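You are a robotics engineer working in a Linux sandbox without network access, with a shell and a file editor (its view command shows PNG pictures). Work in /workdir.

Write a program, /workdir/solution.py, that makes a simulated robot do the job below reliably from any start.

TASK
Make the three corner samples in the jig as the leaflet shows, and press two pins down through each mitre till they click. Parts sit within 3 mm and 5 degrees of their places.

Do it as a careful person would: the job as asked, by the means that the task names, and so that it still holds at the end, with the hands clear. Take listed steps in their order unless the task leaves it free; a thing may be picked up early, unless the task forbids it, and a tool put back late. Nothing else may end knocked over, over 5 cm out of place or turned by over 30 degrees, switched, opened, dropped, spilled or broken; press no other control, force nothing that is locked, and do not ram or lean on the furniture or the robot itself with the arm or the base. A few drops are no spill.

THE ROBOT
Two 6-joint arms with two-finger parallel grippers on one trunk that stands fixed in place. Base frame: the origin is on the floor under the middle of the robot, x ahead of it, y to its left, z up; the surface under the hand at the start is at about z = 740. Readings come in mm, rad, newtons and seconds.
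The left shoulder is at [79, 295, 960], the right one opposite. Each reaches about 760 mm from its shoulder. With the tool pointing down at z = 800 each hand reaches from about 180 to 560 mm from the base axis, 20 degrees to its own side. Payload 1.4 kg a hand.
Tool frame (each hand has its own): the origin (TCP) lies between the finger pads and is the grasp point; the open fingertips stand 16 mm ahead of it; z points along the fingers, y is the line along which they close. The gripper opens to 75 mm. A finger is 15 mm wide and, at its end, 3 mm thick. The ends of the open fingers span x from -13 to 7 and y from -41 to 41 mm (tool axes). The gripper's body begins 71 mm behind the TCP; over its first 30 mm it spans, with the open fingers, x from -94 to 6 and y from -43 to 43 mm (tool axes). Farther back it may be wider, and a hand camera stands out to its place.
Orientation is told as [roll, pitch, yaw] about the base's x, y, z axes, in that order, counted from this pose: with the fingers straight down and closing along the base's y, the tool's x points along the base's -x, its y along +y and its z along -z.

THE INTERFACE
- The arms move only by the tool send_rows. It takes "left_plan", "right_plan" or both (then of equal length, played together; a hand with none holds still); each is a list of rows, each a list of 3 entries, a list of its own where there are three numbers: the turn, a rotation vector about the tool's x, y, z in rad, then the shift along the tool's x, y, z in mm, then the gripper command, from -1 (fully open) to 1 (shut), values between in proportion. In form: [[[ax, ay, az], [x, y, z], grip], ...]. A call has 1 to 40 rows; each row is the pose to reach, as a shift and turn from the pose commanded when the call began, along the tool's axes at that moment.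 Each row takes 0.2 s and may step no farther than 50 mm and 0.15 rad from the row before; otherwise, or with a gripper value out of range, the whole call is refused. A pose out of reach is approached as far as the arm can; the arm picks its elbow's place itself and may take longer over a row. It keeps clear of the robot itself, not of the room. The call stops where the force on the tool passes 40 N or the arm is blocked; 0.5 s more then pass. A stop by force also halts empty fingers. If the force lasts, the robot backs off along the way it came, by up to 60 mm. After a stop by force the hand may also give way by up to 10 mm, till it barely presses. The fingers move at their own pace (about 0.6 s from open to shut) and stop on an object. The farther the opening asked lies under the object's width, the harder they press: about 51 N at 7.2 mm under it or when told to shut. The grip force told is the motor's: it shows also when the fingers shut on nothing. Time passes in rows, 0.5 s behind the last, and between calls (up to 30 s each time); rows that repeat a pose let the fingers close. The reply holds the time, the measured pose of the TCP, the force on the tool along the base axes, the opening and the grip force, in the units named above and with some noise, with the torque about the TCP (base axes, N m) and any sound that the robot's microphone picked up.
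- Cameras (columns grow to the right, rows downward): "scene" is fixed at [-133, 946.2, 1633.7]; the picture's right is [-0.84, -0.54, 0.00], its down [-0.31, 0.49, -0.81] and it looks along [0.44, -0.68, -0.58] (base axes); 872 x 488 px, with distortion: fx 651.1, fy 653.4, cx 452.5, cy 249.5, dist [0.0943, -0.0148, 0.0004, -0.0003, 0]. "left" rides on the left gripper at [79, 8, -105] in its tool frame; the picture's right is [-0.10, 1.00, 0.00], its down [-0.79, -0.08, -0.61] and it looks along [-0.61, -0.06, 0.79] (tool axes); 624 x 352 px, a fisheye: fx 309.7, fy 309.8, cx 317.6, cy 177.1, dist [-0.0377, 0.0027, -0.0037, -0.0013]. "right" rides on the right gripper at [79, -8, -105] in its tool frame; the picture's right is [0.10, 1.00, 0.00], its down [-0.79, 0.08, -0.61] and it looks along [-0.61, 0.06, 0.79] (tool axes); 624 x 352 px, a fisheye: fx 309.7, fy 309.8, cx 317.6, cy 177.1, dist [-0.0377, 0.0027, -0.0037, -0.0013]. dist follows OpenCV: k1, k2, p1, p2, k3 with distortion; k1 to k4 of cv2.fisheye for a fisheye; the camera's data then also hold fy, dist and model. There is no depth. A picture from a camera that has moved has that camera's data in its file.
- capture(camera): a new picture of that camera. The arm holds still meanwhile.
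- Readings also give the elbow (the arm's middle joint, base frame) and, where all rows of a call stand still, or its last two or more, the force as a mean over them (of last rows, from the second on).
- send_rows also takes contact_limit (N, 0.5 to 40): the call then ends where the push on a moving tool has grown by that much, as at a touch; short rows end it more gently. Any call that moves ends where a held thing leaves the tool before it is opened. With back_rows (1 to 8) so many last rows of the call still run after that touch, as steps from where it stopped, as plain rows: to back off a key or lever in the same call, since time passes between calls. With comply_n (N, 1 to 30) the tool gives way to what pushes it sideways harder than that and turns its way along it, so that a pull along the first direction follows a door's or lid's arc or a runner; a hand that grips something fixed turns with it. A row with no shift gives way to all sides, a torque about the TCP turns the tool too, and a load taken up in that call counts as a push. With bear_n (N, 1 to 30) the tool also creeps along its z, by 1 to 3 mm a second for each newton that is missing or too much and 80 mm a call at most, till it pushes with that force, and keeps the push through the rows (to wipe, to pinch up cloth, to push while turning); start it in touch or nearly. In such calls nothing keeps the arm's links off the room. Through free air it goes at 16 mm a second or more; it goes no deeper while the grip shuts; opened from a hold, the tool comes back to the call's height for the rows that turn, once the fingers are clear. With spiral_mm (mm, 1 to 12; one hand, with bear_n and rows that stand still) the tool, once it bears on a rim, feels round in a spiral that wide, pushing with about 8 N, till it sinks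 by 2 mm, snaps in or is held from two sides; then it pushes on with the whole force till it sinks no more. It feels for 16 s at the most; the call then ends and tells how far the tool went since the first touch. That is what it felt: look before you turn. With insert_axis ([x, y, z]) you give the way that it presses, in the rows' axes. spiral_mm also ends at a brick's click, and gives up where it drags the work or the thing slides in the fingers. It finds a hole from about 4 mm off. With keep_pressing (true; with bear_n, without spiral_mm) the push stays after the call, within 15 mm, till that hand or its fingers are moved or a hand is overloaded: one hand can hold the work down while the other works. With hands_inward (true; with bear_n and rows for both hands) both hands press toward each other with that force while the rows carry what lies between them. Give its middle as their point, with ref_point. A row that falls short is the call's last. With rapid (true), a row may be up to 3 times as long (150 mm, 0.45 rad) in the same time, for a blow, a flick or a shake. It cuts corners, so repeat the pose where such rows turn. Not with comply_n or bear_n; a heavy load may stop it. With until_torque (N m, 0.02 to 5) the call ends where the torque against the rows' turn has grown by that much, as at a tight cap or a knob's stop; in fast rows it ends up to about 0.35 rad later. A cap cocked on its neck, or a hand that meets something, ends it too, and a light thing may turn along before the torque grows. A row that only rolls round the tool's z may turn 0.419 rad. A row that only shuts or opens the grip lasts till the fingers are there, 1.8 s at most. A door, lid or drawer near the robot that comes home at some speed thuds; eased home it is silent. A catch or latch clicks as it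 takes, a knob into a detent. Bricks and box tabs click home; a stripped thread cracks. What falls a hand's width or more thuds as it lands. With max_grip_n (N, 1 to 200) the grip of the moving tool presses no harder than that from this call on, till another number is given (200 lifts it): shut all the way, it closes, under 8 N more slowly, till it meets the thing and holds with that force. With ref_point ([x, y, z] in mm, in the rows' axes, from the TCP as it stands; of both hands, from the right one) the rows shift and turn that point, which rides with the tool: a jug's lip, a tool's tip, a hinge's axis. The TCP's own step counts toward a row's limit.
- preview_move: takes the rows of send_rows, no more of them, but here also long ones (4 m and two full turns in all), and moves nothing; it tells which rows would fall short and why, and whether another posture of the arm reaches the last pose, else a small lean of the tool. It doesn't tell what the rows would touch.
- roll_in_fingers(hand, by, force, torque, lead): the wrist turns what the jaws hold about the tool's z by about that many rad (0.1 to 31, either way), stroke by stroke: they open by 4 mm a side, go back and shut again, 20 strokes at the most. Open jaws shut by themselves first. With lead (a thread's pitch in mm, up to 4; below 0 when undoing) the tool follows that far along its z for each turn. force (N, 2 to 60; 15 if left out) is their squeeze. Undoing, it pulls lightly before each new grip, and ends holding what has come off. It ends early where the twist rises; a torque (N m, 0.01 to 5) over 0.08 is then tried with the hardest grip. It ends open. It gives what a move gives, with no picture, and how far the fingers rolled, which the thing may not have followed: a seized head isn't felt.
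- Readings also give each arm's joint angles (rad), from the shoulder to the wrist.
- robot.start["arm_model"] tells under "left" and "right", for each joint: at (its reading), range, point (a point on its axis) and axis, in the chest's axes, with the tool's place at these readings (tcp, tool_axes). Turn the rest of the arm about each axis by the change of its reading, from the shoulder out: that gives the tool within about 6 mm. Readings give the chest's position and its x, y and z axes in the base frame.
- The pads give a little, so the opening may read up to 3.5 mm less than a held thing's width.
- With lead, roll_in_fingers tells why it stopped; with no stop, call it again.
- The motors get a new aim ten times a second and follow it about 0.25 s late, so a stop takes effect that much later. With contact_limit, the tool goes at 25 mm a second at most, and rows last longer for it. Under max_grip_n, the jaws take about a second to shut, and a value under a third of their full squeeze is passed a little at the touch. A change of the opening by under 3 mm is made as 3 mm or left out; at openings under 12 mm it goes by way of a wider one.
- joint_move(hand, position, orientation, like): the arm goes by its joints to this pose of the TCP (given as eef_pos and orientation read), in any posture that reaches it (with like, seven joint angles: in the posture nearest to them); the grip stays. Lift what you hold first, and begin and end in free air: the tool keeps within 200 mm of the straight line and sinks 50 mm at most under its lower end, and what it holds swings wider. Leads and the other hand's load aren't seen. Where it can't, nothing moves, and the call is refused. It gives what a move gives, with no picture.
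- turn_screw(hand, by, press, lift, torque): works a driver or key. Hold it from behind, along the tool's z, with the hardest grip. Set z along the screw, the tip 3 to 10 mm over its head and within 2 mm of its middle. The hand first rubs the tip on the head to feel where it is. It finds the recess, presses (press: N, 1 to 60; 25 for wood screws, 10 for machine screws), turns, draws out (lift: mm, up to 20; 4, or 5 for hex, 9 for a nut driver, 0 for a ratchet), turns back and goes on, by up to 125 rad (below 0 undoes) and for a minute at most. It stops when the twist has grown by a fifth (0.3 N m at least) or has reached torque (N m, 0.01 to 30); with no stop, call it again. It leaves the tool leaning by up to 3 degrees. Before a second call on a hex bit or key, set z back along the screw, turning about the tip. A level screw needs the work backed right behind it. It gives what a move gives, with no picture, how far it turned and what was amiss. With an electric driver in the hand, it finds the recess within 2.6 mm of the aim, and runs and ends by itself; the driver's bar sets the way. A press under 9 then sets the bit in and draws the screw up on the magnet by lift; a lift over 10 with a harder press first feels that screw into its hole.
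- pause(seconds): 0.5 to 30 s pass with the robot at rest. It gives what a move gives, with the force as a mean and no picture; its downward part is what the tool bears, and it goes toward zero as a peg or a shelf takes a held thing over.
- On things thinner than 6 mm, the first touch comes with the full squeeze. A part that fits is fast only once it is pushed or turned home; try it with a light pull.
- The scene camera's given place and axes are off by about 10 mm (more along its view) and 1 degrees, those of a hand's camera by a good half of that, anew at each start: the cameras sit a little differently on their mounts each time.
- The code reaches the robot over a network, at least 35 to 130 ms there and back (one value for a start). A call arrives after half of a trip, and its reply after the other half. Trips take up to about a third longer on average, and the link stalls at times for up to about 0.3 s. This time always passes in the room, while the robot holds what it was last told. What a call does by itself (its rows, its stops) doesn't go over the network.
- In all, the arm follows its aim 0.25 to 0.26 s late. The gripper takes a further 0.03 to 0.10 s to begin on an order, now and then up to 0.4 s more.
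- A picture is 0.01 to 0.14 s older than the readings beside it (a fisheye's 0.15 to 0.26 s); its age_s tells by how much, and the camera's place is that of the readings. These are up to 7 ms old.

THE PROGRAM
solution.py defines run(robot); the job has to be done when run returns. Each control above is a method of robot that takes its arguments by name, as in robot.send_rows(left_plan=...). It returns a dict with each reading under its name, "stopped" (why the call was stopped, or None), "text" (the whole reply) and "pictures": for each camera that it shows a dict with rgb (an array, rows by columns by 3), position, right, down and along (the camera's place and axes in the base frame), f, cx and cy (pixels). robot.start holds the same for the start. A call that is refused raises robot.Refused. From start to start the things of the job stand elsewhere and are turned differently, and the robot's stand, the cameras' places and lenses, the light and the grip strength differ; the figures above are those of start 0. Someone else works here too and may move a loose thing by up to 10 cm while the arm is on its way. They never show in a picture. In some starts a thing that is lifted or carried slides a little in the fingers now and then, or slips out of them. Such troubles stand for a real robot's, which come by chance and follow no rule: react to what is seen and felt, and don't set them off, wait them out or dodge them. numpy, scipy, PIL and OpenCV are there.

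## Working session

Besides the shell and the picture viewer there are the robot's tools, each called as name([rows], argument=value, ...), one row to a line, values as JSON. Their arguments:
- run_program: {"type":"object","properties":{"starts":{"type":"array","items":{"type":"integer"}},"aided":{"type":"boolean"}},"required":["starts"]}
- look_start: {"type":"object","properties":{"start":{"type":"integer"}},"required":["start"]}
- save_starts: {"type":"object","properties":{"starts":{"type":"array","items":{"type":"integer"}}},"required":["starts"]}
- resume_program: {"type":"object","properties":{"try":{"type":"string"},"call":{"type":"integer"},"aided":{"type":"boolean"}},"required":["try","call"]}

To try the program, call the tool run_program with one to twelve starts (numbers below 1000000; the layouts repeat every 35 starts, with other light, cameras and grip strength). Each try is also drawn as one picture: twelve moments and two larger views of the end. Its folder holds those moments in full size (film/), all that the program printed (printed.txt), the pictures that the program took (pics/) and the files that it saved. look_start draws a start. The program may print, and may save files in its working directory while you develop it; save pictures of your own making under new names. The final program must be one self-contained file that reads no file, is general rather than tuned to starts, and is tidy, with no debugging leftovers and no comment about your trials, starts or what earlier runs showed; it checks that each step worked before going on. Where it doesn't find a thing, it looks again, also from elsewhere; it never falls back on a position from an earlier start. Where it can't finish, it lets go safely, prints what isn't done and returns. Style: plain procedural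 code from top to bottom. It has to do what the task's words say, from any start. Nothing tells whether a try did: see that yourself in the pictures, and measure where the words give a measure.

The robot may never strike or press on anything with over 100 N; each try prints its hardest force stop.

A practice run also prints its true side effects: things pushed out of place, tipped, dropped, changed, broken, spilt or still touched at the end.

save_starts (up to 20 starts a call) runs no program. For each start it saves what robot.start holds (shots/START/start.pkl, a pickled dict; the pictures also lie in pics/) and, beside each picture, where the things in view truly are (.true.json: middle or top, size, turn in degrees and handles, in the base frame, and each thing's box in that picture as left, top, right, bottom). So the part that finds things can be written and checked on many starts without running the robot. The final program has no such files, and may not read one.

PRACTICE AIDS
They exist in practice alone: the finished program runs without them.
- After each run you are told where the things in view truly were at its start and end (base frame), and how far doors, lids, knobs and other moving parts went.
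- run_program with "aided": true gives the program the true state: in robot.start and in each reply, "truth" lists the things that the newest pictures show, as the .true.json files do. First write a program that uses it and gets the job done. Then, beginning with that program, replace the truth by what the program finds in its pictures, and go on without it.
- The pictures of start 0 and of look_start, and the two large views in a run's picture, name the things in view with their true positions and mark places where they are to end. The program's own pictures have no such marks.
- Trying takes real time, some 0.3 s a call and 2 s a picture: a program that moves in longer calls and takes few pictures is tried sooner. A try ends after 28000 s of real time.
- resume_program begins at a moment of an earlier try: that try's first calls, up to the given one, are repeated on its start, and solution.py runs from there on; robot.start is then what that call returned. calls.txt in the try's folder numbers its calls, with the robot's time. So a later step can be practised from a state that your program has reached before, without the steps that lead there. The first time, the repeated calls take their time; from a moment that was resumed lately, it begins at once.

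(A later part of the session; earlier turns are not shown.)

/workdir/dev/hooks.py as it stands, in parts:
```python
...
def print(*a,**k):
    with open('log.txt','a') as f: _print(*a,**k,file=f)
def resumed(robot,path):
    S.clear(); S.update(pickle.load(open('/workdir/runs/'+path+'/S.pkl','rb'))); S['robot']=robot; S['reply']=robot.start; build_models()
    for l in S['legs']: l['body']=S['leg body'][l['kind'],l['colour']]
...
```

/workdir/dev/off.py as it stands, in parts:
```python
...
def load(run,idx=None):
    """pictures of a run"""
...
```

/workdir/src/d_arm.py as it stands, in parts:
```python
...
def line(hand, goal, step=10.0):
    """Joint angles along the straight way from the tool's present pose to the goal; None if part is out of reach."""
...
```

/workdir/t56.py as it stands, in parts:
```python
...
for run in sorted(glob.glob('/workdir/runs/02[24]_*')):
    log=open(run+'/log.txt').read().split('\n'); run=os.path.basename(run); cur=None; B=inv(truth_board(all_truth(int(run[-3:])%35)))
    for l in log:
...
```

run_program(starts=[175,176,178,179,181,183,184,186,188,190,191,193], aided=true)

```text
start 175: the program ran to its end; ended at 1385 s after 1332 calls; force stops 0; side effects: none; picture: runs/033_start175/film.png
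truly, at the start (base frame, mm): upright sample leg middle [331.0, 398.0, 799.0], turned -60.0 degrees; lying sample leg middle [460.0, -174.0, 764.0], turned 11.0 degrees; upright sample leg middle [381.0, 197.0, 799.0], turned -26.0 degrees; lying sample leg middle [555.0, -337.0, 764.0], turned 21.0 degrees; upright sample leg middle [633.0, 330.0, 799.0], turned -51.0 degrees; lying sample leg middle [343.0, -95.0, 764.0], turned -7.0 degrees; corner sample job board middle [480.0, 68.0, 757.0], turned -90.0 degrees; pinning jig middle [540.0, 68.0, 798.0], turned -90.0 degrees
truly, at the end (base frame, mm): upright sample leg middle [541.0, 228.0, 811.0], turned -90.0 degrees; lying sample leg middle [540.0, 193.0, 846.0], turned -90.0 degrees; upright sample leg middle [540.0, 103.0, 811.0], turned -91.0 degrees; lying sample leg middle [540.0, 68.0, 846.0], turned -90.0 degrees; upright sample leg middle [540.0, -22.0, 811.0], turned -90.0 degrees; lying sample leg middle [540.0, -57.0, 846.0], turned -90.0 degrees
seated [1, 1, 1, 1, 1, 1] pinned 6 t 1386 pics 369 cpu 82 real 2510

start 176: the program ran to its end; ended at 894 s after 590 calls; force stops 0; side effects: none; picture: runs/033_start176/film.png
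truly, at the start (base frame, mm): upright sample leg middle [329.0, 112.0, 799.0], turned -96.0 degrees; lying sample leg middle [360.0, -345.0, 764.0], turned 41.0 degrees; upright sample leg middle [682.0, 76.0, 784.0], turned 89.0 degrees; lying sample leg middle [322.0, 25.0, 764.0], turned 73.0 degrees; upright sample leg middle [385.0, -86.0, 799.0], turned -22.0 degrees; lying sample leg middle [386.0, -244.0, 764.0], turned -41.0 degrees; corner sample job board middle [480.0, -82.0, 757.0], turned -90.0 degrees; pinning jig middle [540.0, -82.0, 798.0], turned -90.0 degrees; keepsake button middle [333.0, 438.0, 750.0], turned -90.0 degrees; peg holder middle [333.0, 498.0, 744.0], turned -90.0 degrees
truly, at the end (base frame, mm): upright sample leg middle [540.0, 78.0, 811.0], turned -90.0 degrees; lying sample leg middle [540.0, 43.0, 846.0], turned -91.0 degrees; upright sample leg middle [682.0, 75.0, 783.0], turned 88.0 degrees; lying sample leg middle [322.0, 25.0, 764.0], turned 73.0 degrees; upright sample leg middle [540.0, -172.0, 811.0], turned -90.0 degrees; lying sample leg middle [540.0, -207.0, 846.0], turned -90.0 degrees; corner pin middle [420.0, -62.0, 761.0], turned -90.0 degrees; corner pin middle [420.0, -102.0, 761.0], turned -90.0 degrees
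seated [1, 0, 1, 1, 0, 1] pinned 4 t 894 pics 186 cpu 148 real 1446

start 178: the program ran to its end; ended at 1378 s after 1215 calls; force stops 0; side effects: none; picture: runs/033_start178/film.png
truly, at the start (base frame, mm): upright sample leg middle [438.0, 243.0, 799.0], turned 161.0 degrees; lying sample leg middle [399.0, -464.0, 764.0], turned 98.0 degrees; upright sample leg middle [680.0, 213.0, 799.0], turned -102.0 degrees; lying sample leg middle [376.0, -330.0, 764.0], turned -33.0 degrees; upright sample leg middle [562.0, 206.0, 799.0], turned 130.0 degrees; lying sample leg middle [527.0, -373.0, 764.0], turned 148.0 degrees; corner sample job board middle [530.0, -132.0, 757.0], turned -90.0 degrees; pinning jig middle [590.0, -132.0, 798.0], turned -90.0 degrees; keepsake button middle [383.0, 388.0, 750.0], turned -90.0 degrees
truly, at the end (base frame, mm): upright sample leg middle [592.0, 27.0, 811.0], turned -91.0 degrees; lying sample leg middle [592.0, -8.0, 846.0], turned -90.0 degrees; upright sample leg middle [591.0, -98.0, 811.0], turned -90.0 degrees; lying sample leg middle [591.0, -133.0, 846.0], turned -90.0 degrees; upright sample leg middle [591.0, -223.0, 811.0], turned -90.0 degrees; lying sample leg middle [591.0, -258.0, 846.0], turned -91.0 degrees; corner pin middle [581.0, 31.0, 805.0], turned 15.0 degrees; keepsake plate middle [383.0, 488.0, 750.0], turned -90.0 degrees; keepsake button middle [383.0, 388.0, 750.0], turned -90.0 degrees; peg holder middle [383.0, 448.0, 744.0], turned -90.0 degrees
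seated [1, 1, 1, 1, 1, 1] pinned 4 t 1378 pics 296 cpu 77 real 2314

start 179: the program ran to its end; ended at 1782 s after 1036 calls; force stops 0; side effects: none; picture: runs/033_start179/film.png
truly, at the start (base frame, mm): upright sample leg middle [690.0, 340.0, 799.0], turned -32.0 degrees; lying sample leg middle [674.0, -303.0, 764.0], turned 57.0 degrees; upright sample leg middle [432.0, 244.0, 799.0], turned 105.0 degrees; lying sample leg middle [393.0, 124.0, 764.0], turned 49.0 degrees; upright sample leg middle [445.0, 485.0, 799.0], turned 111.0 degrees; lying sample leg middle [680.0, -184.0, 764.0], turned -98.0 degrees; corner sample job board middle [530.0, 68.0, 757.0], turned -90.0 degrees; pinning jig middle [590.0, 68.0, 798.0], turned -90.0 degrees; keepsake button middle [383.0, 588.0, 750.0], turned -90.0 degrees
truly, at the end (base frame, mm): upright sample leg middle [590.0, 228.0, 811.0], turned -90.0 degrees; lying sample leg middle [590.0, 192.0, 846.0], turned -89.0 degrees; upright sample leg middle [590.0, 102.0, 811.0], turned -90.0 degrees; lying sample leg middle [591.0, 67.0, 846.0], turned -90.0 degrees; upright sample leg middle [591.0, -23.0, 811.0], turned -90.0 degrees; lying sample leg middle [591.0, -58.0, 846.0], turned -90.0 degrees; corner pin middle [470.0, 88.0, 761.0], turned -90.0 degrees; corner pin middle [470.0, 48.0, 761.0], turned -90.0 degrees; corner pin middle [470.0, 8.0, 761.0], turned -90.0 degrees; corner pin middle [470.0, -32.0, 761.0], turned -90.0 degrees
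seated [1, 1, 1, 1, 0, 1] pinned 2 t 1782 pics 298 cpu 231 real 2177

start 181: the program ran to its end; ended at 1470 s after 1309 calls; force stops 0; side effects: none; picture: runs/033_start181/film.png
truly, at the start (base frame, mm): upright sample leg middle [468.0, 328.0, 799.0], turned -123.0 degrees; lying sample leg middle [390.0, -160.0, 764.0], turned -5.0 degrees; upright sample leg middle [691.0, 377.0, 799.0], turned 160.0 degrees; lying sample leg middle [436.0, 47.0, 764.0], turned 88.0 degrees; upright sample leg middle [454.0, 403.0, 799.0], turned 126.0 degrees; lying sample leg middle [367.0, -81.0, 764.0], turned 50.0 degrees; corner sample job board middle [530.0, 18.0, 757.0], turned -90.0 degrees; keepsake button middle [383.0, 538.0, 750.0], turned -90.0 degrees; pinning jig middle [590.0, 18.0, 798.0], turned -90.0 degrees; peg holder middle [383.0, 598.0, 744.0], turned -90.0 degrees
truly, at the end (base frame, mm): upright sample leg middle [591.0, 178.0, 811.0], turned -91.0 degrees; lying sample leg middle [591.0, 143.0, 846.0], turned -90.0 degrees; upright sample leg middle [590.0, 53.0, 811.0], turned -90.0 degrees; lying sample leg middle [591.0, 18.0, 846.0], turned -90.0 degrees; upright sample leg middle [591.0, -72.0, 811.0], turned -90.0 degrees; lying sample leg middle [591.0, -107.0, 846.0], turned -90.0 degrees; corner pin middle [591.0, 186.0, 851.0], turned -68.0 degrees; corner pin middle [660.0, 204.0, 750.0], turned -158.0 degrees; keepsake button middle [383.0, 538.0, 750.0], turned -90.0 degrees; peg holder middle [383.0, 598.0, 744.0], turned -90.0 degrees; keepsake plate middle [383.0, 638.0, 750.0], turned -90.0 degrees
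seated [1, 1, 1, 1, 1, 1] pinned 5 t 1470 pics 397 cpu 83 real 2572

start 183: the program ran to its end; ended at 2181 s after 2039 calls; force stops 0; side effects: none; picture: runs/033_start183/film.png
truly, at the start (base frame, mm): upright sample leg middle [360.0, 413.0, 799.0], turned -13.0 degrees; lying sample leg middle [327.0, -280.0, 764.0], turned -106.0 degrees; upright sample leg middle [457.0, 240.0, 799.0], turned 117.0 degrees; lying sample leg middle [447.0, -306.0, 764.0], turned -53.0 degrees; upright sample leg middle [453.0, 307.0, 799.0], turned 81.0 degrees; lying sample leg middle [584.0, -174.0, 758.0], turned 31.0 degrees; corner sample job board middle [480.0, 68.0, 757.0], turned -90.0 degrees; pinning jig middle [540.0, 68.0, 798.0], turned -90.0 degrees
truly, at the end (base frame, mm): upright sample leg middle [539.0, 227.0, 811.0], turned -90.0 degrees; lying sample leg middle [539.0, 192.0, 846.0], turned -90.0 degrees; upright sample leg middle [539.0, 102.0, 811.0], turned -91.0 degrees; lying sample leg middle [539.0, 67.0, 846.0], turned -91.0 degrees; upright sample leg middle [539.0, -23.0, 811.0], turned -90.0 degrees; lying sample leg middle [539.0, -58.0, 846.0], turned -90.0 degrees; corner pin middle [539.0, 235.0, 849.0], turned -73.0 degrees
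seated [1, 1, 1, 1, 1, 1] pinned 5 t 2181 pics 485 cpu 107 real 3504

start 184: the program ran to its end; ended at 1194 s after 1001 calls; force stops 0; side effects: none; picture: runs/033_start184/film.png
truly, at the start (base frame, mm): upright sample leg middle [467.0, 183.0, 799.0], turned -117.0 degrees; lying sample leg middle [351.0, -216.0, 764.0], turned -8.0 degrees; upright sample leg middle [319.0, 204.0, 799.0], turned 146.0 degrees; lying sample leg middle [633.0, -429.0, 764.0], turned -7.0 degrees; upright sample leg middle [304.0, 84.0, 790.0], turned 53.0 degrees; lying sample leg middle [633.0, -273.0, 764.0], turned 96.0 degrees; corner sample job board middle [480.0, -82.0, 757.0], turned -90.0 degrees; pinning jig middle [540.0, -82.0, 798.0], turned -90.0 degrees; keepsake button middle [333.0, 438.0, 750.0], turned -90.0 degrees
truly, at the end (base frame, mm): upright sample leg middle [541.0, 78.0, 811.0], turned -90.0 degrees; lying sample leg middle [541.0, 42.0, 846.0], turned -90.0 degrees; upright sample leg middle [541.0, -47.0, 811.0], turned -90.0 degrees; lying sample leg middle [541.0, -82.0, 846.0], turned -91.0 degrees; upright sample leg middle [541.0, -172.0, 811.0], turned -90.0 degrees; lying sample leg middle [540.0, -207.0, 846.0], turned -91.0 degrees
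seated [1, 1, 1, 1, 1, 1] pinned 6 t 1194 pics 265 cpu 80 real 1955

start 186: the program ran to its end; ended at 2355 s after 2385 calls; force stops 0; side effects: none; picture: runs/033_start186/film.png
truly, at the start (base frame, mm): upright sample leg middle [464.0, 343.0, 799.0], turned 99.0 degrees; lying sample leg middle [695.0, -407.0, 764.0], turned 126.0 degrees; upright sample leg middle [681.0, 368.0, 799.0], turned -108.0 degrees; lying sample leg middle [408.0, -239.0, 764.0], turned -96.0 degrees; upright sample leg middle [398.0, 195.0, 799.0], turned 106.0 degrees; lying sample leg middle [406.0, -97.0, 764.0], turned 78.0 degrees; corner sample job board middle [530.0, -32.0, 757.0], turned -90.0 degrees; pinning jig middle [590.0, -32.0, 798.0], turned -90.0 degrees; keepsake button middle [383.0, 488.0, 750.0], turned -90.0 degrees
truly, at the end (base frame, mm): upright sample leg middle [592.0, 128.0, 811.0], turned -90.0 degrees; lying sample leg middle [592.0, 92.0, 846.0], turned -90.0 degrees; upright sample leg middle [591.0, 2.0, 811.0], turned -90.0 degrees; lying sample leg middle [591.0, -33.0, 846.0], turned -90.0 degrees; upright sample leg middle [592.0, -123.0, 811.0], turned -91.0 degrees; lying sample leg middle [592.0, -158.0, 846.0], turned -91.0 degrees; corner pin middle [591.0, 1.0, 857.0], turned -99.0 degrees; keepsake button middle [383.0, 488.0, 750.0], turned -90.0 degrees; peg holder middle [383.0, 548.0, 744.0], turned -90.0 degrees
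seated [1, 1, 1, 1, 1, 1] pinned 4 t 2355 pics 555 cpu 132 real 3861

start 188: the program ran to its end; ended at 1602 s after 1415 calls; force stops 0; side effects: none; picture: runs/033_start188/film.png
truly, at the start (base frame, mm): upright sample leg middle [355.0, 168.0, 790.0], turned 72.0 degrees; lying sample leg middle [338.0, -374.0, 749.0], turned -125.0 degrees; upright sample leg middle [540.0, 55.0, 799.0], turned 115.0 degrees; lying sample leg middle [396.0, -117.0, 764.0], turned 133.0 degrees; upright sample leg middle [485.0, 62.0, 799.0], turned 95.0 degrees; lying sample leg middle [591.0, -413.0, 764.0], turned 16.0 degrees; keepsake button middle [383.0, 338.0, 750.0], turned -90.0 degrees; corner sample job board middle [530.0, -182.0, 757.0], turned -90.0 degrees; pinning jig middle [590.0, -182.0, 798.0], turned -90.0 degrees
truly, at the end (base frame, mm): upright sample leg middle [590.0, -21.0, 811.0], turned -90.0 degrees; lying sample leg middle [590.0, -57.0, 846.0], turned -90.0 degrees; upright sample leg middle [590.0, -146.0, 811.0], turned -90.0 degrees; lying sample leg middle [591.0, -182.0, 846.0], turned -90.0 degrees; upright sample leg middle [591.0, -271.0, 811.0], turned -90.0 degrees; lying sample leg middle [591.0, -307.0, 846.0], turned -90.0 degrees; corner pin middle [589.0, -14.0, 861.0], turned -170.0 degrees
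seated [1, 1, 1, 1, 1, 1] pinned 4 t 1602 pics 398 cpu 95 real 2834

start 190: the program ran to its end; ended at 3608 s after 3528 calls; force stops 0; side effects: none; picture: runs/033_start190/film.png
truly, at the start (base frame, mm): upright sample leg middle [271.0, 123.0, 799.0], turned 174.0 degrees; lying sample leg middle [315.0, -270.0, 764.0], turned -177.0 degrees; upright sample leg middle [235.0, 297.0, 799.0], turned -63.0 degrees; lying sample leg middle [241.0, -114.0, 764.0], turned 29.0 degrees; upright sample leg middle [403.0, 225.0, 799.0], turned -103.0 degrees; lying sample leg middle [597.0, -364.0, 755.0], turned 111.0 degrees; pinning jig middle [440.0, -32.0, 798.0], turned -90.0 degrees; corner sample job board middle [380.0, -32.0, 757.0], turned -90.0 degrees; keepsake button middle [233.0, 488.0, 750.0], turned -90.0 degrees
truly, at the end (base frame, mm): upright sample leg middle [440.0, 127.0, 811.0], turned -90.0 degrees; lying sample leg middle [440.0, 92.0, 846.0], turned -90.0 degrees; upright sample leg middle [441.0, 3.0, 811.0], turned -90.0 degrees; lying sample leg middle [441.0, -32.0, 846.0], turned -90.0 degrees; upright sample leg middle [441.0, -123.0, 811.0], turned -90.0 degrees; lying sample leg middle [409.0, -155.0, 770.0], turned -89.0 degrees; corner pin middle [387.0, 127.0, 756.0], turned -7.0 degrees; corner pin middle [320.0, -93.0, 761.0], turned -90.0 degrees; corner pin middle [320.0, -133.0, 761.0], turned -90.0 degrees; keepsake button middle [233.0, 488.0, 750.0], turned -90.0 degrees; peg holder middle [233.0, 548.0, 744.0], turned -90.0 degrees
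seated [1, 1, 1, 0, 1, 1] pinned 1 t 3608 pics 595 cpu 218 real 5612

start 191: the program ran to its end; ended at 2121 s after 1984 calls; force stops 0; side effects: none; picture: runs/033_start191/film.png
truly, at the start (base frame, mm): upright sample leg middle [369.0, 300.0, 799.0], turned -95.0 degrees; lying sample leg middle [688.0, -293.0, 764.0], turned -78.0 degrees; upright sample leg middle [544.0, 346.0, 799.0], turned 12.0 degrees; lying sample leg middle [524.0, -210.0, 764.0], turned -5.0 degrees; upright sample leg middle [633.0, 457.0, 799.0], turned -119.0 degrees; lying sample leg middle [396.0, 166.0, 764.0], turned 71.0 degrees; corner sample job board middle [530.0, 68.0, 757.0], turned -90.0 degrees; pinning jig middle [590.0, 68.0, 798.0], turned -90.0 degrees; keepsake button middle [383.0, 588.0, 750.0], turned -90.0 degrees
truly, at the end (base frame, mm): upright sample leg middle [591.0, 228.0, 811.0], turned -90.0 degrees; lying sample leg middle [591.0, 193.0, 846.0], turned -90.0 degrees; upright sample leg middle [591.0, 103.0, 811.0], turned -90.0 degrees; lying sample leg middle [591.0, 68.0, 846.0], turned -90.0 degrees; upright sample leg middle [591.0, -22.0, 811.0], turned -90.0 degrees; lying sample leg middle [592.0, -57.0, 846.0], turned -90.0 degrees; corner pin middle [506.0, 202.0, 750.0], turned 57.0 degrees
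seated [1, 1, 1, 1, 1, 1] pinned 3 t 2121 pics 508 cpu 110 real 3460

start 193: the program ran to its end; ended at 1348 s after 1359 calls; force stops 0; side effects: none; picture: runs/033_start193/film.png
truly, at the start (base frame, mm): upright sample leg middle [392.0, 378.0, 799.0], turned 79.0 degrees; lying sample leg middle [663.0, -357.0, 764.0], turned -60.0 degrees; upright sample leg middle [513.0, 27.0, 799.0], turned -128.0 degrees; lying sample leg middle [422.0, -394.0, 764.0], turned 8.0 degrees; upright sample leg middle [674.0, 107.0, 799.0], turned 63.0 degrees; lying sample leg middle [393.0, -44.0, 764.0], turned -100.0 degrees; corner sample job board middle [530.0, 18.0, 757.0], turned -90.0 degrees; pinning jig middle [590.0, 18.0, 798.0], turned -90.0 degrees
truly, at the end (base frame, mm): upright sample leg middle [591.0, 178.0, 811.0], turned -91.0 degrees; lying sample leg middle [591.0, 142.0, 846.0], turned -91.0 degrees; upright sample leg middle [591.0, 52.0, 811.0], turned -90.0 degrees; lying sample leg middle [591.0, 17.0, 846.0], turned -90.0 degrees; upright sample leg middle [674.0, 107.0, 799.0], turned 63.0 degrees; lying sample leg middle [394.0, -44.0, 764.0], turned -100.0 degrees; corner pin middle [499.0, 183.0, 750.0], turned 87.0 degrees; corner pin middle [470.0, -43.0, 761.0], turned -90.0 degrees; corner pin middle [470.0, -83.0, 761.0], turned -90.0 degrees; keepsake button middle [383.0, 538.0, 750.0], turned -90.0 degrees; peg holder middle [383.0, 598.0, 744.0], turned -90.0 degrees
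seated [0, 1, 1, 0, 1, 1] pinned 3 t 1348 pics 326 cpu 83 real 2298
```

```bash
cd /workdir && cp -r src src_bak33 && cat > pl.py <<'E'
# pl.py run.. : compact pin log; one line a pin
import sys,re,glob
V='-v' in sys.argv
for run in [a for a in sys.argv[1:] if a[0]!='-']:
  for d in sorted(glob.glob('/workdir/runs/'+run+'*')):
    L=open(d+'/log.txt').read().split('\n'); on=False; out=d[-12:]
    for l in L:
        l=re.sub(r' +',' ',re.sub(r'\[ +','[',l)).strip().replace(' ]',']')
        if l.startswith('pin '): on=True; out+='\n'+re.sub(r"array|[()',]",'',l)
        if not on: continue
        w=l.split(' '); l=re.sub(r'(\.\d)\d+',r'\1',l)
        tr=l.split('|')[1].strip() if '|' in l else ''
        vs=re.findall(r'\[([^\]]*)\]',l); z=vs and vs[0].split()[-1]
        if V:
            if w[0]=='take': out+=' take'+l[l.index('['):]
            elif w[0]=='tip': out+='\n  tip'+w[1]+l[l.index('['):]
            elif w[0]=='aimed': out+=' aim'+w[1]+'['+vs[0]+']'
            elif w[0]=='dip': out=re.sub(r' dip\d+\[[^\]]*\] ?(\[[^\]]*\] t\d+ ?)*$','',out)+' dip'+w[1]+'['+vs[0]+'] '+tr
            elif w[0]=='sink': out=re.sub(r' sink[^\n]*$','',out)+' sink'+w[1]+'['+vs[0]+'] '+tr
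            elif w[0]=='push': out+=' %s:%s'%(w[1],z)
            elif w[0] in('after','pressed'): out+=' '+l
        else:
            if w[0]=='tip': out+=' /'
            elif w[0]=='aimed': out+='a'+w[1]
            elif w[0]=='dip': out=re.sub(r' d[-.\d]+$','',out)+' d'+z
            elif w[0]=='sink': out=re.sub(r' s\d+:[-.\d]+$','',out)+' s%s:%s'%(w[1],z)
            elif w[0]=='push': out=re.sub(r' p\d+:[-.\d]+$','',out)+' p%s:%s'%(w[1],z)
            elif w[0]=='after': out+=' |'
            elif w[0]=='pressed': out+=' '+w[2][0]
        if w[0] in('STOP','PIN','REFUSED'): out+=' '+l[:24]
    print(out)
E
python pl.py 033 | cut -c1-330
```

```text
033_start175
pin red 0 right [0.6  0.46 0.57] t 441 /a1 d-4.3 s1:13. p16:6.9 | p12:1.6 T
pin grey 0 left [0.5  -0.22 -0.36] t 510 /a2 d-0.0 /a3 d-0.0 /a4 d-1.0 /a5 d0.2 /a10 d0.2 /a2 d0.2 /a15 d-6.1 s23:9.8 p12:7.2 | p12:1.3 T
pin black 0 left [0.4  -0.04 -0.12] t 896 /a1 d-0.7 /a2 d-0.4 /a1 d-0.2 /a5 d-5.1 s23:15.8 /a6 d-0.5 /a3 d-7.1 s2:9.9 p12:6.9 | p12:1.5 T
pin red 1 right [0.6  0.39 0.56] t 1134 /a1 d-6.3 s6:11.4 p12:7.1 | p12:2.4 T
pin grey 1 left [0.5  -0.3  -0.38] t 1207 /a6 d-6.5 s3:10.9 p16:7.1 | p12:2.2 T
pin black 1 left [0.4  -0.13 -0.14] t 1301 /a3 d-4.8 s11:11.2 p12:6.7 | p8:3.0 T
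033_start176
pin red 0 right [0.4  0.18 0.33] t 549 /a7 d-4.6 s5:10. p12:6.8 | p12:1.2 T
pin black 0 left [0.5  -0.35 -0.4] t 631 /a5 d-7.7 s4:10.1 p12:7.2 | p12:1.8 T
pin red 1 right [0.4  0.09 0.31] t 718 /a2 d0. /a2 d-6.3 s6:10.6 p12:7.1 | p12:1.6 T
pin black 1 left [0.6  -0.42 -0.41] t 814 /a4 d-5.6 s1:13.2 p16:7.0 | p12:2.4 T
033_start178
pin red 0 right [0.5  0.18 0.1] t 561 /a1 d-6.7 s3:10.6 p16:6.0 | p8:3.1 T
pin grey 0 right [0.6  0.35 0.32] t 629 /a1 d-6.1 s9:10.3 p28:8.4 STOP right stopped in ro p32:9.3 | p8:2.4 T
pin black 0 left [0.7  -0.44 -0.52] t 723 / STOP left None left handa15 d-20. p4:4.2 | p8:0.5 F p8:0.5 F p4:0.4 F p12:0.5 F
pin red 1 right [0.5  0.09 0.08] t 947 /a3 d0.3 /a4 d-7.0 s2:12.0 p12:6.2 | p12:2.6 T
pin grey 1 right [0.6  0.27 0.3] t 1064 /a6 d-3.3 s11:12.0 p12:7.3 | p12:2.5 T
pin black 1 left [0.8  -0.5  -0.53] t 1169 /a4 d-6.6 s6:11.3 p24:8.8 STOP left stopped in row p28:9.8 | p24:0.6 STOP left stopped in row p28:0.2 F p24:0.8 STOP left stopped in row p28:3.1 F p4:-5.4 F p4:-2.5 F
033_start179
pin red 0 right [0.8  0.35 0.5] t 1355
pin black 0 left [0.5  -0.3  -0.11] t 1409 /a1 d-4.9 s23:16.9 /a2 d-0.7 /a5 d-0.1 /a1 d-0.1 /a9 d-0.1 /a5 d-5.1 s1:12.7 p16:6.5 | p8:3.1 T
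pin red 1 right [0.7  0.28 0.49] t 1658
pin black 1 left [0.5  -0.09 -0.13] t 1698 /a3 d-6.2 s3:10.7 p12:6.7 | p8:2.7 T
033_start181
pin red 0 right [0.6  0.25 0.41] t 500 /a3 d-5.4 s3:11.6 p16:6.5 | p8:1.3 T
pin grey 0 left [0.6  -0.27 -0.43] t 588 /a5 d-6.4 s3:12.4 p12:6.2 | p8:1.8 T
pin black 0 left [0.5  -0.13 -0.22] t 682 /a4 d-6.7 s23:16.0 /a1 d-6.9 s15:10.6 p20:7.2 | p8:3.2 T
pin red 1 right [0.6  0.18 0.39] t 827 /a5 d0.2 /a4 d-2.0 s6:10.1 p12:7.3 | p8:2.9 T
pin grey 1 left [0.7  -0.34 -0.44] t 959 /a3 d0.0 /a1 d0.0 /a2 d-4.3 s23:15.6 /a3 d-0.2 /a3 d-0.0 /a1 d0.0 /a1 d-6.4 s23:15.7 /a1 d-4.7 s4:11.9 p16:4.9 | p8:2.6 T
pin black 1 left [0.5  -0.2  -0.24] t 1267 /a15 d-19.8 p4:6.9 | p12:0.5 F p12:0.4 F p12:0.2 F p16:0.5 F
033_start183
pin red 0 right [0.6  0.4  0.54] t 701 /a12 d-0.5 /a14 d-1.0 /a11 d-0.6 /a15 d-0.4 /a15 d-1.6 s1:9.1 p28:7.4 | p8:0.4 F p8:0.5 F p8:0.4 F p8:0.5 F
pin grey 0 left [0.4  -0.21 -0.36] t 1328 /a6 d-7.2 s2:13.0 p12:7.4 | p12:1.6 T
pin black 0 left [0.3  -0.03 -0.12] t 1420 /a1 d-4.0 s23:17.0 /a5 d-5.2 s14:10.9 p20:5.3 | p12:1.4 T
pin red 1 right [0.6  0.34 0.52] t 1568 /a15 d-5.4 s17:20.7 /a15 d-2.1 s3:22.9 / STOP right None right haa1 d-0.3 /a3 d-0.4 /a1 d-0.0 /a1 d-0.0 /a2 d-6.6 s2:12.7 p16:4.8 | p8:2.3 T
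pin grey 1 left [0.5  -0.29 -0.38] t 1998 /a3 d-7.1 s2:11.5 p16:6.6 | p12:1.8 T
pin black 1 left [0.3  -0.13 -0.14] t 2092 /a4 d-5.2 s4:12.9 p20:5.9 | p8:2.8 T
033_start184
pin red 0 right [0.4  0.19 0.33] t 514 /a2 d-5.4 s6:11.0 p28:7.4 | p8:1.9 T
pin grey 0 right [0.6  0.35 0.25] t 604 /a4 d-4.5 s2:13.0 p16:6.8 | p8:3.9 T
pin black 0 left [0.5  -0.29 -0.36] t 692 /a2 d0.1 /a4 d-4.7 s2:10.7 p20:7.3 | p12:1.6 T
pin red 1 right [0.4  0.09 0.31] t 815 /a11 d-7.3 s3:12.4 p12:7.1 | p8:3.3 T
pin grey 1 right [0.6  0.27 0.24] t 940 /a2 d0.2 /a2 d-5.6 s5:11.0 p16:6.6 | p32:1.1 F p12:1.6 T
pin black 1 left [0.5  -0.36 -0.37] t 1088 /a5 d-6.4 s2:12.7 p16:7.3 | p12:2.0 T
033_start186
pin red 0 right [0.6  0.17 0.33] t 612 / STOP right stopped in roa8 d-4.3 s0:7.0 p4:6.1 | p12:0.4 F p8:0.4 F p4:-0.1 F p12:0.3 F
pin grey 0 left [0.7  -0.37 -0.52] t 752 /a7 d0.5 /a8 d0.3 /a13 d-0.2 /a11 d-0.3 /a10 d-0.2 /a11 d0.3 /a15 d0.2 /a6 d-5.4 s1:11.8 p20:7.4 | p20:0.4 F p20:0.4 F p16:0.5 F p8:1.9 T
pin black 0 left [0.6  -0.24 -0.32] t 1341 /a2 d0.1 /a3 d0.2 /a4 d-6.8 s2:11.6 p16:7.4 | p8:3.2 T
pin red 1 right [0.6  0.08 0.32] t 1474 /a1 d-0.0 /a1 d-5.6 s5:11.8 p12:7.2 | p12:1.0 T
pin grey 1 left [0.7  -0.43 -0.53] t 1565 /a3 d0.5 /a15 d0.4 /a10 d0.3 /a8 d-0.1 /a15 d-0.0 /a15 d0.1 /a8 d0.0 /a8 d-4.9 s1:13.1 p28:7.9 STOP left stopped in row p32:8.2 | p24:0.8 STOP left stopped in row p28:1.4 F p24:1.0 STOP left stopped in row p28:1.3 F p24:1.0 STOP left stopped in row p28:1.7 F p24:1.0 STOP left stopped in 
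pin black 1 left [0.6  -0.31 -0.33] t 2264 /a1 d-6.1 s22:13.3 p16:6.9 | p8:3.7 T
033_start188
pin red 0 right [0.5  0.15 0.08] t 717 /a3 d-5.3 s6:12.2 p16:7.3 | p8:4.1 T
pin grey 0 right [0.6  0.34 0.31] t 799 /a2 d2.0 /a7 d-7.1 s23:15.7 /a5 d-0.9 /a2 d-0.4 /a4 d-5.1 s4:13.1 p32:7.6 | p20:1.8 T
pin black 0 right [0.7  0.21 0.51] t 1057 /a7 d-4.4 s11:10.7 p28:8.2 STOP right stopped in ro p32:8.6 | p24:1.4 STOP right stopped in ro p28:1.5 F p24:1.5 STOP right stopped in ro p28:1.7 F p24:1.4 STOP right stopped in ro p28:1.6 F p28:1.2 STOP right stopped in ro p32:1.5 F
pin red 1 right [0.5  0.05 0.06] t 1280 /a1 d-4.1 s5:10.7 p16:7.4 | p8:2.9 T
pin grey 1 right [0.6  0.25 0.29] t 1347 /a3 d-6.4 s8:10.7 p28:7.3 | p12:2.3 T
pin black 1 right [0.7  0.13 0.5] t 1427 /a15 d-3.1 s3:21.9 /a3 d-2.6 s3:21.4 STOP right stopped in ro PIN LOST stops so far: 5
033_start190
pin grey 0 left [0.3  -0.55 -0.32] t 1177 /a15 d-0.9 /a15 d-0.4 /a15 d-0.6 /a15 d-0.2 /a15 d0.0 /a15 d0.9 /a15 d0.3 /a15 d-0.3 /a15 d0.3 /a15 d0.3 /a15 d0.0 /a15 d-1.4 s3:23.6 /a15 d-17.3 p4:7.4 | p4:0.3 F p4:0.3 F p4:0.2 F p4:0.4 F
pin black 0 left [0.1  -0.09 -0.06] t 2718 /a15 d-5.2 s0:7.5 p4:5.5 | p4:0.4 F p4:0. F p4:0.0 F p4:0.2 F
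pin grey 1 right [0.3  0.49 0.4] t 2926 /a6 d-2.1 s3:10.4 p16:6.3 | p12:1.7 T
pin black 1 left [0.1  -0.48 -0.08] t 3032 /a15 d-0.8 /a15 d-0.4 /a15 d-0.5 /a15 d-8.0 s0:7.0 p4:6.4 | p24:0.5 F p4:0.5 F p12:0.5 F p20:0.5 F
033_start191
pin red 0 right [0.7  0.33 0.49] t 656 /a2 d-0.1 /a3 d0.0 /a3 d-6.9 s2:12.5 p16:6.9 | p8:3.1 T
pin grey 0 left [0.6  -0.16 -0.33] t 787 /a6 d0.3 /a3 d0.4 / STOP left stopped in rowa15 d-12.9 s0:8.6 p4:7.4 | p12:0.5 F p12:0.5 F p12:0.4 F p12:0.5 F
pin black 0 left [0.5  -0.3  -0.11] t 1068 /a5 d-0.4 /a7 d-5.6 s23:17.1 /a2 d0.1 /a2 d-0.2 /a8 d-0.8 /a5 d0.5 /a9 d-4.7 s23:17.1 /a6 d-0.2 /a1 d0.0 /a9 d0.2 /a3 d-4.8 s2:13.0 p16:7.1 | p12:2.1 T
pin red 1 right [0.7  0.27 0.47] t 1634 /a4 d-0.0 /a5 d-6.8 s9:9.9 p28:8.8 STOP right stopped in ro p32:9.3 | p24:1.1 STOP right stopped in ro p28:2.2 F p4:-1.2 F p4:-1.2 F p24:1.0 STOP right stopped in ro p28:5.3 F
pin grey 1 left [0.6  -0.24 -0.35] t 1872 / STOP left stopped in rowa6 d-6.7 s0:6.8 p4:6.8 | p20:0.5 F p16:0.5 F p20:0.5 F p28:0.8 STOP left stopped in row p32:5.5 F
pin black 1 left [0.5  -0.08 -0.13] t 2046 /a1 d-5.4 s3:11.8 p24:7.3 | p12:1.5 T
033_start193
pin grey 0 left [0.7  -0.31 -0.45] t 467 / /a5 d-0.3 /a1 d0.0 /a3 d-5.3 s23:16.0 /a6 d-0.4 / /a9 d-0.2 /a8 d-0.1 /a5 d0.2 /a6 d-4.3 s12:10.4 p12:6.9 | p20:0.6 T
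pin black 0 left [0.6  -0.15 -0.23] t 915 /a3 d0.1 /a2 d-6.7 s3:24.6 /a15 d-8.4 STOP left stopped in row s1:-3.0 p4:3.0 | p4:0.5 F p8:0.5 F p4:0.3 F p8:0.5 F
pin grey 1 left [0.7  -0.37 -0.46] t 1162 /a2 d0.2 /a3 d0.2 /a1 d-6.0 s2:10.5 p12:7.1 | p8:2.4 T
pin black 1 left [0.6  -0.23 -0.24] t 1272 /a2 d-5.5 s4:11.7 p12:7.4 | p16:1.0 T
```

```bash
cd /workdir && cat t74.py; cat > t76.py <<'E'
# lag stats per start: for follow calls, joints that moved one way at the end: (aim-q)*sign
import pickle,sys,glob,numpy as np
np.set_printoptions(precision=1,suppress=True,linewidth=200)
for d in sorted(glob.glob('/workdir/runs/'+sys.argv[1]+'*')):
    Z=pickle.load(open(d+'/sends.pkl','rb'))
    for h in ('left','right'):
        z=[s for s in Z if s[0]==h and s[1]=='settle']
        if len(z)<20: continue
        a0,q0,a1,q1=[np.array([s[k] for s in z]) for k in (3,4,5,6)]
        dq=q1-q0; lag=(a1-q1-np.array([0,-2,-2,0,0,0])*1e-3)*np.sign(dq); mv=np.abs(dq)>0.002
        idle=np.abs(a1-q0-np.array([0,-2,-2,0,0,0])*1e-3)<1e-4
        print(d[-3:],h[0],len(z),'lag',np.array([np.median(lag[mv[:,j]&~idle[:,j],j]) for j in range(6)])*1e3,'sd',np.array([np.std(lag[mv[:,j]&~idle[:,j],j]) for j in range(6)])*1e3,'idle rms',np.array([np.sqrt(np.mean(dq[idle[:,j],j]**2)) for j in range(6)])*1e3)
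E
python t76.py 033 2>/dev/null
```

```text
exec(open("dev/off.py").read())
np.set_printoptions(precision=1,suppress=True,linewidth=200)
for r,run in enumerate(sorted(glob.glob('runs/'+sys.argv[1]+'*'))):
    D=pickle.load(open(run+'/sends.pkl','rb'))
    for h in HANDS:
      for k in range(3):
        d=[x for x in D if x[8]=='big'+str(k) and x[0]==h]; q0=np.array([x[4] for x in d]); aim=np.array([x[5] for x in d]); q=np.array([x[6] for x in d]); o=''
        for j in range(6):
            mv=q[:,j]-q0[:,j]; lag=(aim-q)[:,j]*1e3
            hi,lo=lag[mv>.003].mean(),lag[mv<-.003].mean(); sd=np.r_[lag[mv>.003]-hi,lag[mv<-.003]-lo].std(); o+=' %5.1f+-%4.1f ~%3.1f|'%((hi+lo)/2,(hi-lo)/2,sd)
        print(run[-3:],h[0],k,o,gravity_torques('right',q.mean(0))[1:4])
175 l 395 lag [12.3 16.3 -1.8  7.3  8.8  6.2] sd [ 0.9  8.3 22.3  4.9  3.1  2.3] idle rms [0.  2.3 8.9 7.2 0.4 0.6]
175 r 40 lag [ nan 17.8  2.2 10.5  6.2  6.7] sd [nan 3.7 7.3 3.2 3.  2.1] idle rms [0.  0.6 3.3 2.  0.2 0.7]
176 l 54 lag [ nan 17.4  2.7  7.2 10.3  8.1] sd [nan 4.4 8.4 3.1 1.2 2.6] idle rms [0.  1.6 7.5 5.4 0.3 0.4]
176 r 63 lag [ 6.5 18.1  9.3  6.9  9.2  7.7] sd [0.  5.5 5.5 0.6 1.  2.4] idle rms [0.  0.5 5.5 2.8 0.2 0.5]
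178 l 248 lag [ 8.3 17.3  6.6  5.8 12.1  7.7] sd [ 1.7 26.  40.1 47.3  3.1  3.7] idle rms [ 0.2  7.7 11.4 15.1  0.6  1.3]
178 r 179 lag [ 9.9 19.3  3.5  8.5  9.7  6. ] sd [ 0.   5.4  0.1 27.2  8.   1.8] idle rms [0.  3.  9.1 5.7 0.8 0.5]
179 l 153 lag [ 8.6 18.8  6.2  8.6  9.   6.1] sd [1.1 6.  9.9 4.3 2.4 1.9] idle rms [0.  0.7 4.2 3.1 0.3 0.5]
179 r 31 lag [  8.6  18.1 -10.    7.5   8.8   5.9] sd [ 1.   1.6 26.9  8.2  2.5  2.2] idle rms [0.  2.4 4.8 2.7 0.6 0.7]
181 l 254 lag [  8.   13.9 -20.5   8.5   9.6   6.6] sd [ 0.  34.2 33.5  7.5  2.7  1.9] idle rms [ 0.  14.5  6.9 20.   0.4  0.5]
181 r 84 lag [ 8.7 20.2  5.5  9.1  8.3  6. ] sd [0.9 3.  6.8 2.7 2.9 1.7] idle rms [0.  0.4 3.3 2.3 0.4 0.4]
183 l 155 lag [ 1.7 17.4  8.3  8.5  9.8  7.5] sd [0.  4.5 7.6 4.1 3.1 2.1] idle rms [0.1 0.9 4.  3.4 0.7 0.6]
183 r 689 lag [  9.8  10.7 -25.6   2.4  13.6   7.3] sd [ 6.7 12.5 36.5  8.   4.5  2.5] idle rms [ 0.6  1.9 17.9 10.8  0.6  0.5]
184 l 97 lag [11.3 17.9 14.6  5.7  9.7  8.5] sd [0.  5.3 3.8 5.  2.  2. ] idle rms [0.  0.7 4.  2.8 0.3 0.5]
184 r 203 lag [ 8.3 17.6 12.3  7.7 10.1  7. ] sd [0.  5.8 4.5 9.  2.7 3. ] idle rms [0.  1.4 6.4 1.7 0.5 0.8]
186 l 976 lag [ 7.8 19.8  7.8  9.7 10.3  8.2] sd [ 0.  16.3 12.6 20.1  3.2  4.6] idle rms [0.1 2.6 5.5 4.5 0.6 2.3]
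186 r 105 lag [ 9.3 19.2  6.5  8.   9.5  6.6] sd [1.  3.4 0.  4.7 2.3 1.9] idle rms [0.1 0.2 3.  1.7 0.5 0.4]
188 r 369 lag [  9.   15.2  -5.4 -36.7   9.9   7.4] sd [ 1.1 18.7 24.6 27.5  2.3  2.3] idle rms [ 0.   5.4 11.1  9.4  0.6  0.8]
190 l 1992 lag [18.4 25.8 15.   9.1 15.9  9.5] sd [ 2.2 19.2 23.3 20.1  7.4  7.6] idle rms [1.3 3.5 7.3 3.4 2.8 3. ]
190 r 58 lag [ 8.9 19.6 -5.4 10.7  7.6  7.5] sd [ 0.   4.1 13.   1.4  3.   2.1] idle rms [0.  1.9 1.8 1.5 0.5 0.5]
191 l 566 lag [12.  16.7  1.5  7.7 10.2  7.9] sd [ 5.  10.4 26.7  6.7  3.5  2.5] idle rms [0.1 1.9 7.3 5.7 0.6 1. ]
191 r 163 lag [11.6 21.4 49.4 -4.  11.4  7.8] sd [ 1.5 21.9 17.3 48.2  6.5  3.6] idle rms [ 0.   5.4 10.9  7.6  1.   0.9]
193 l 531 lag [ 8.3 16.9  0.4  8.8 11.8  7.5] sd [ 0.  20.9 27.9 23.3  4.3  2.7] idle rms [ 0.1  4.1  9.3 11.7  0.7  0.9]
```

```bash
cd /workdir && cat > t77.py <<'E'
import pickle,sys,glob,numpy as np
import matplotlib; matplotlib.use('Agg'); import matplotlib.pyplot as plt
E
python t77.py 2>&1 | tail -1; cat > t77.py <<'E'
import pickle,sys,glob,numpy as np,cv2
# time series of aim-q for run:hand pairs
rows=[]
for a in sys.argv[1:]:
    run,h=a.split(':'); Z=[s for s in pickle.load(open(glob.glob('/workdir/runs/'+run+'*')[0]+'/sends.pkl','rb')) if s[0][0]==h]
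    img=np.full((6*60,1500,3),255,np.uint8)
    for j in range(6):
        cv2.line(img,(0,60*j+30),(1500,60*j+30),(200,200,200)); cv2.line(img,(0,60*j),(1500,60*j),(0,0,0))
    for i,s in enumerate(Z):
        x=int(i*1500/len(Z)); c={'follow':(255,0,0),'settle':(0,0,255),'ease':(0,160,0),'dip':(255,0,255)}.get(s[1],(0,0,0))
        for j in range(6):
            y=int(60*j+30-np.clip((s[5]-s[6])[j]*1e3*0.5,-29,29)); cv2.circle(img,(x,y),1,c,-1)
    cv2.putText(img,a+' n=%d'%len(Z),(5,14),0,0.5,(0,0,0)); rows.append(img)
cv2.imwrite('/workdir/tmp/o.png',np.vstack(rows))
E
python t77.py 033_start190:l 033_start183:r 033_start175:l
```

```text
ModuleNotFoundError: No module named 'matplotlib'
```

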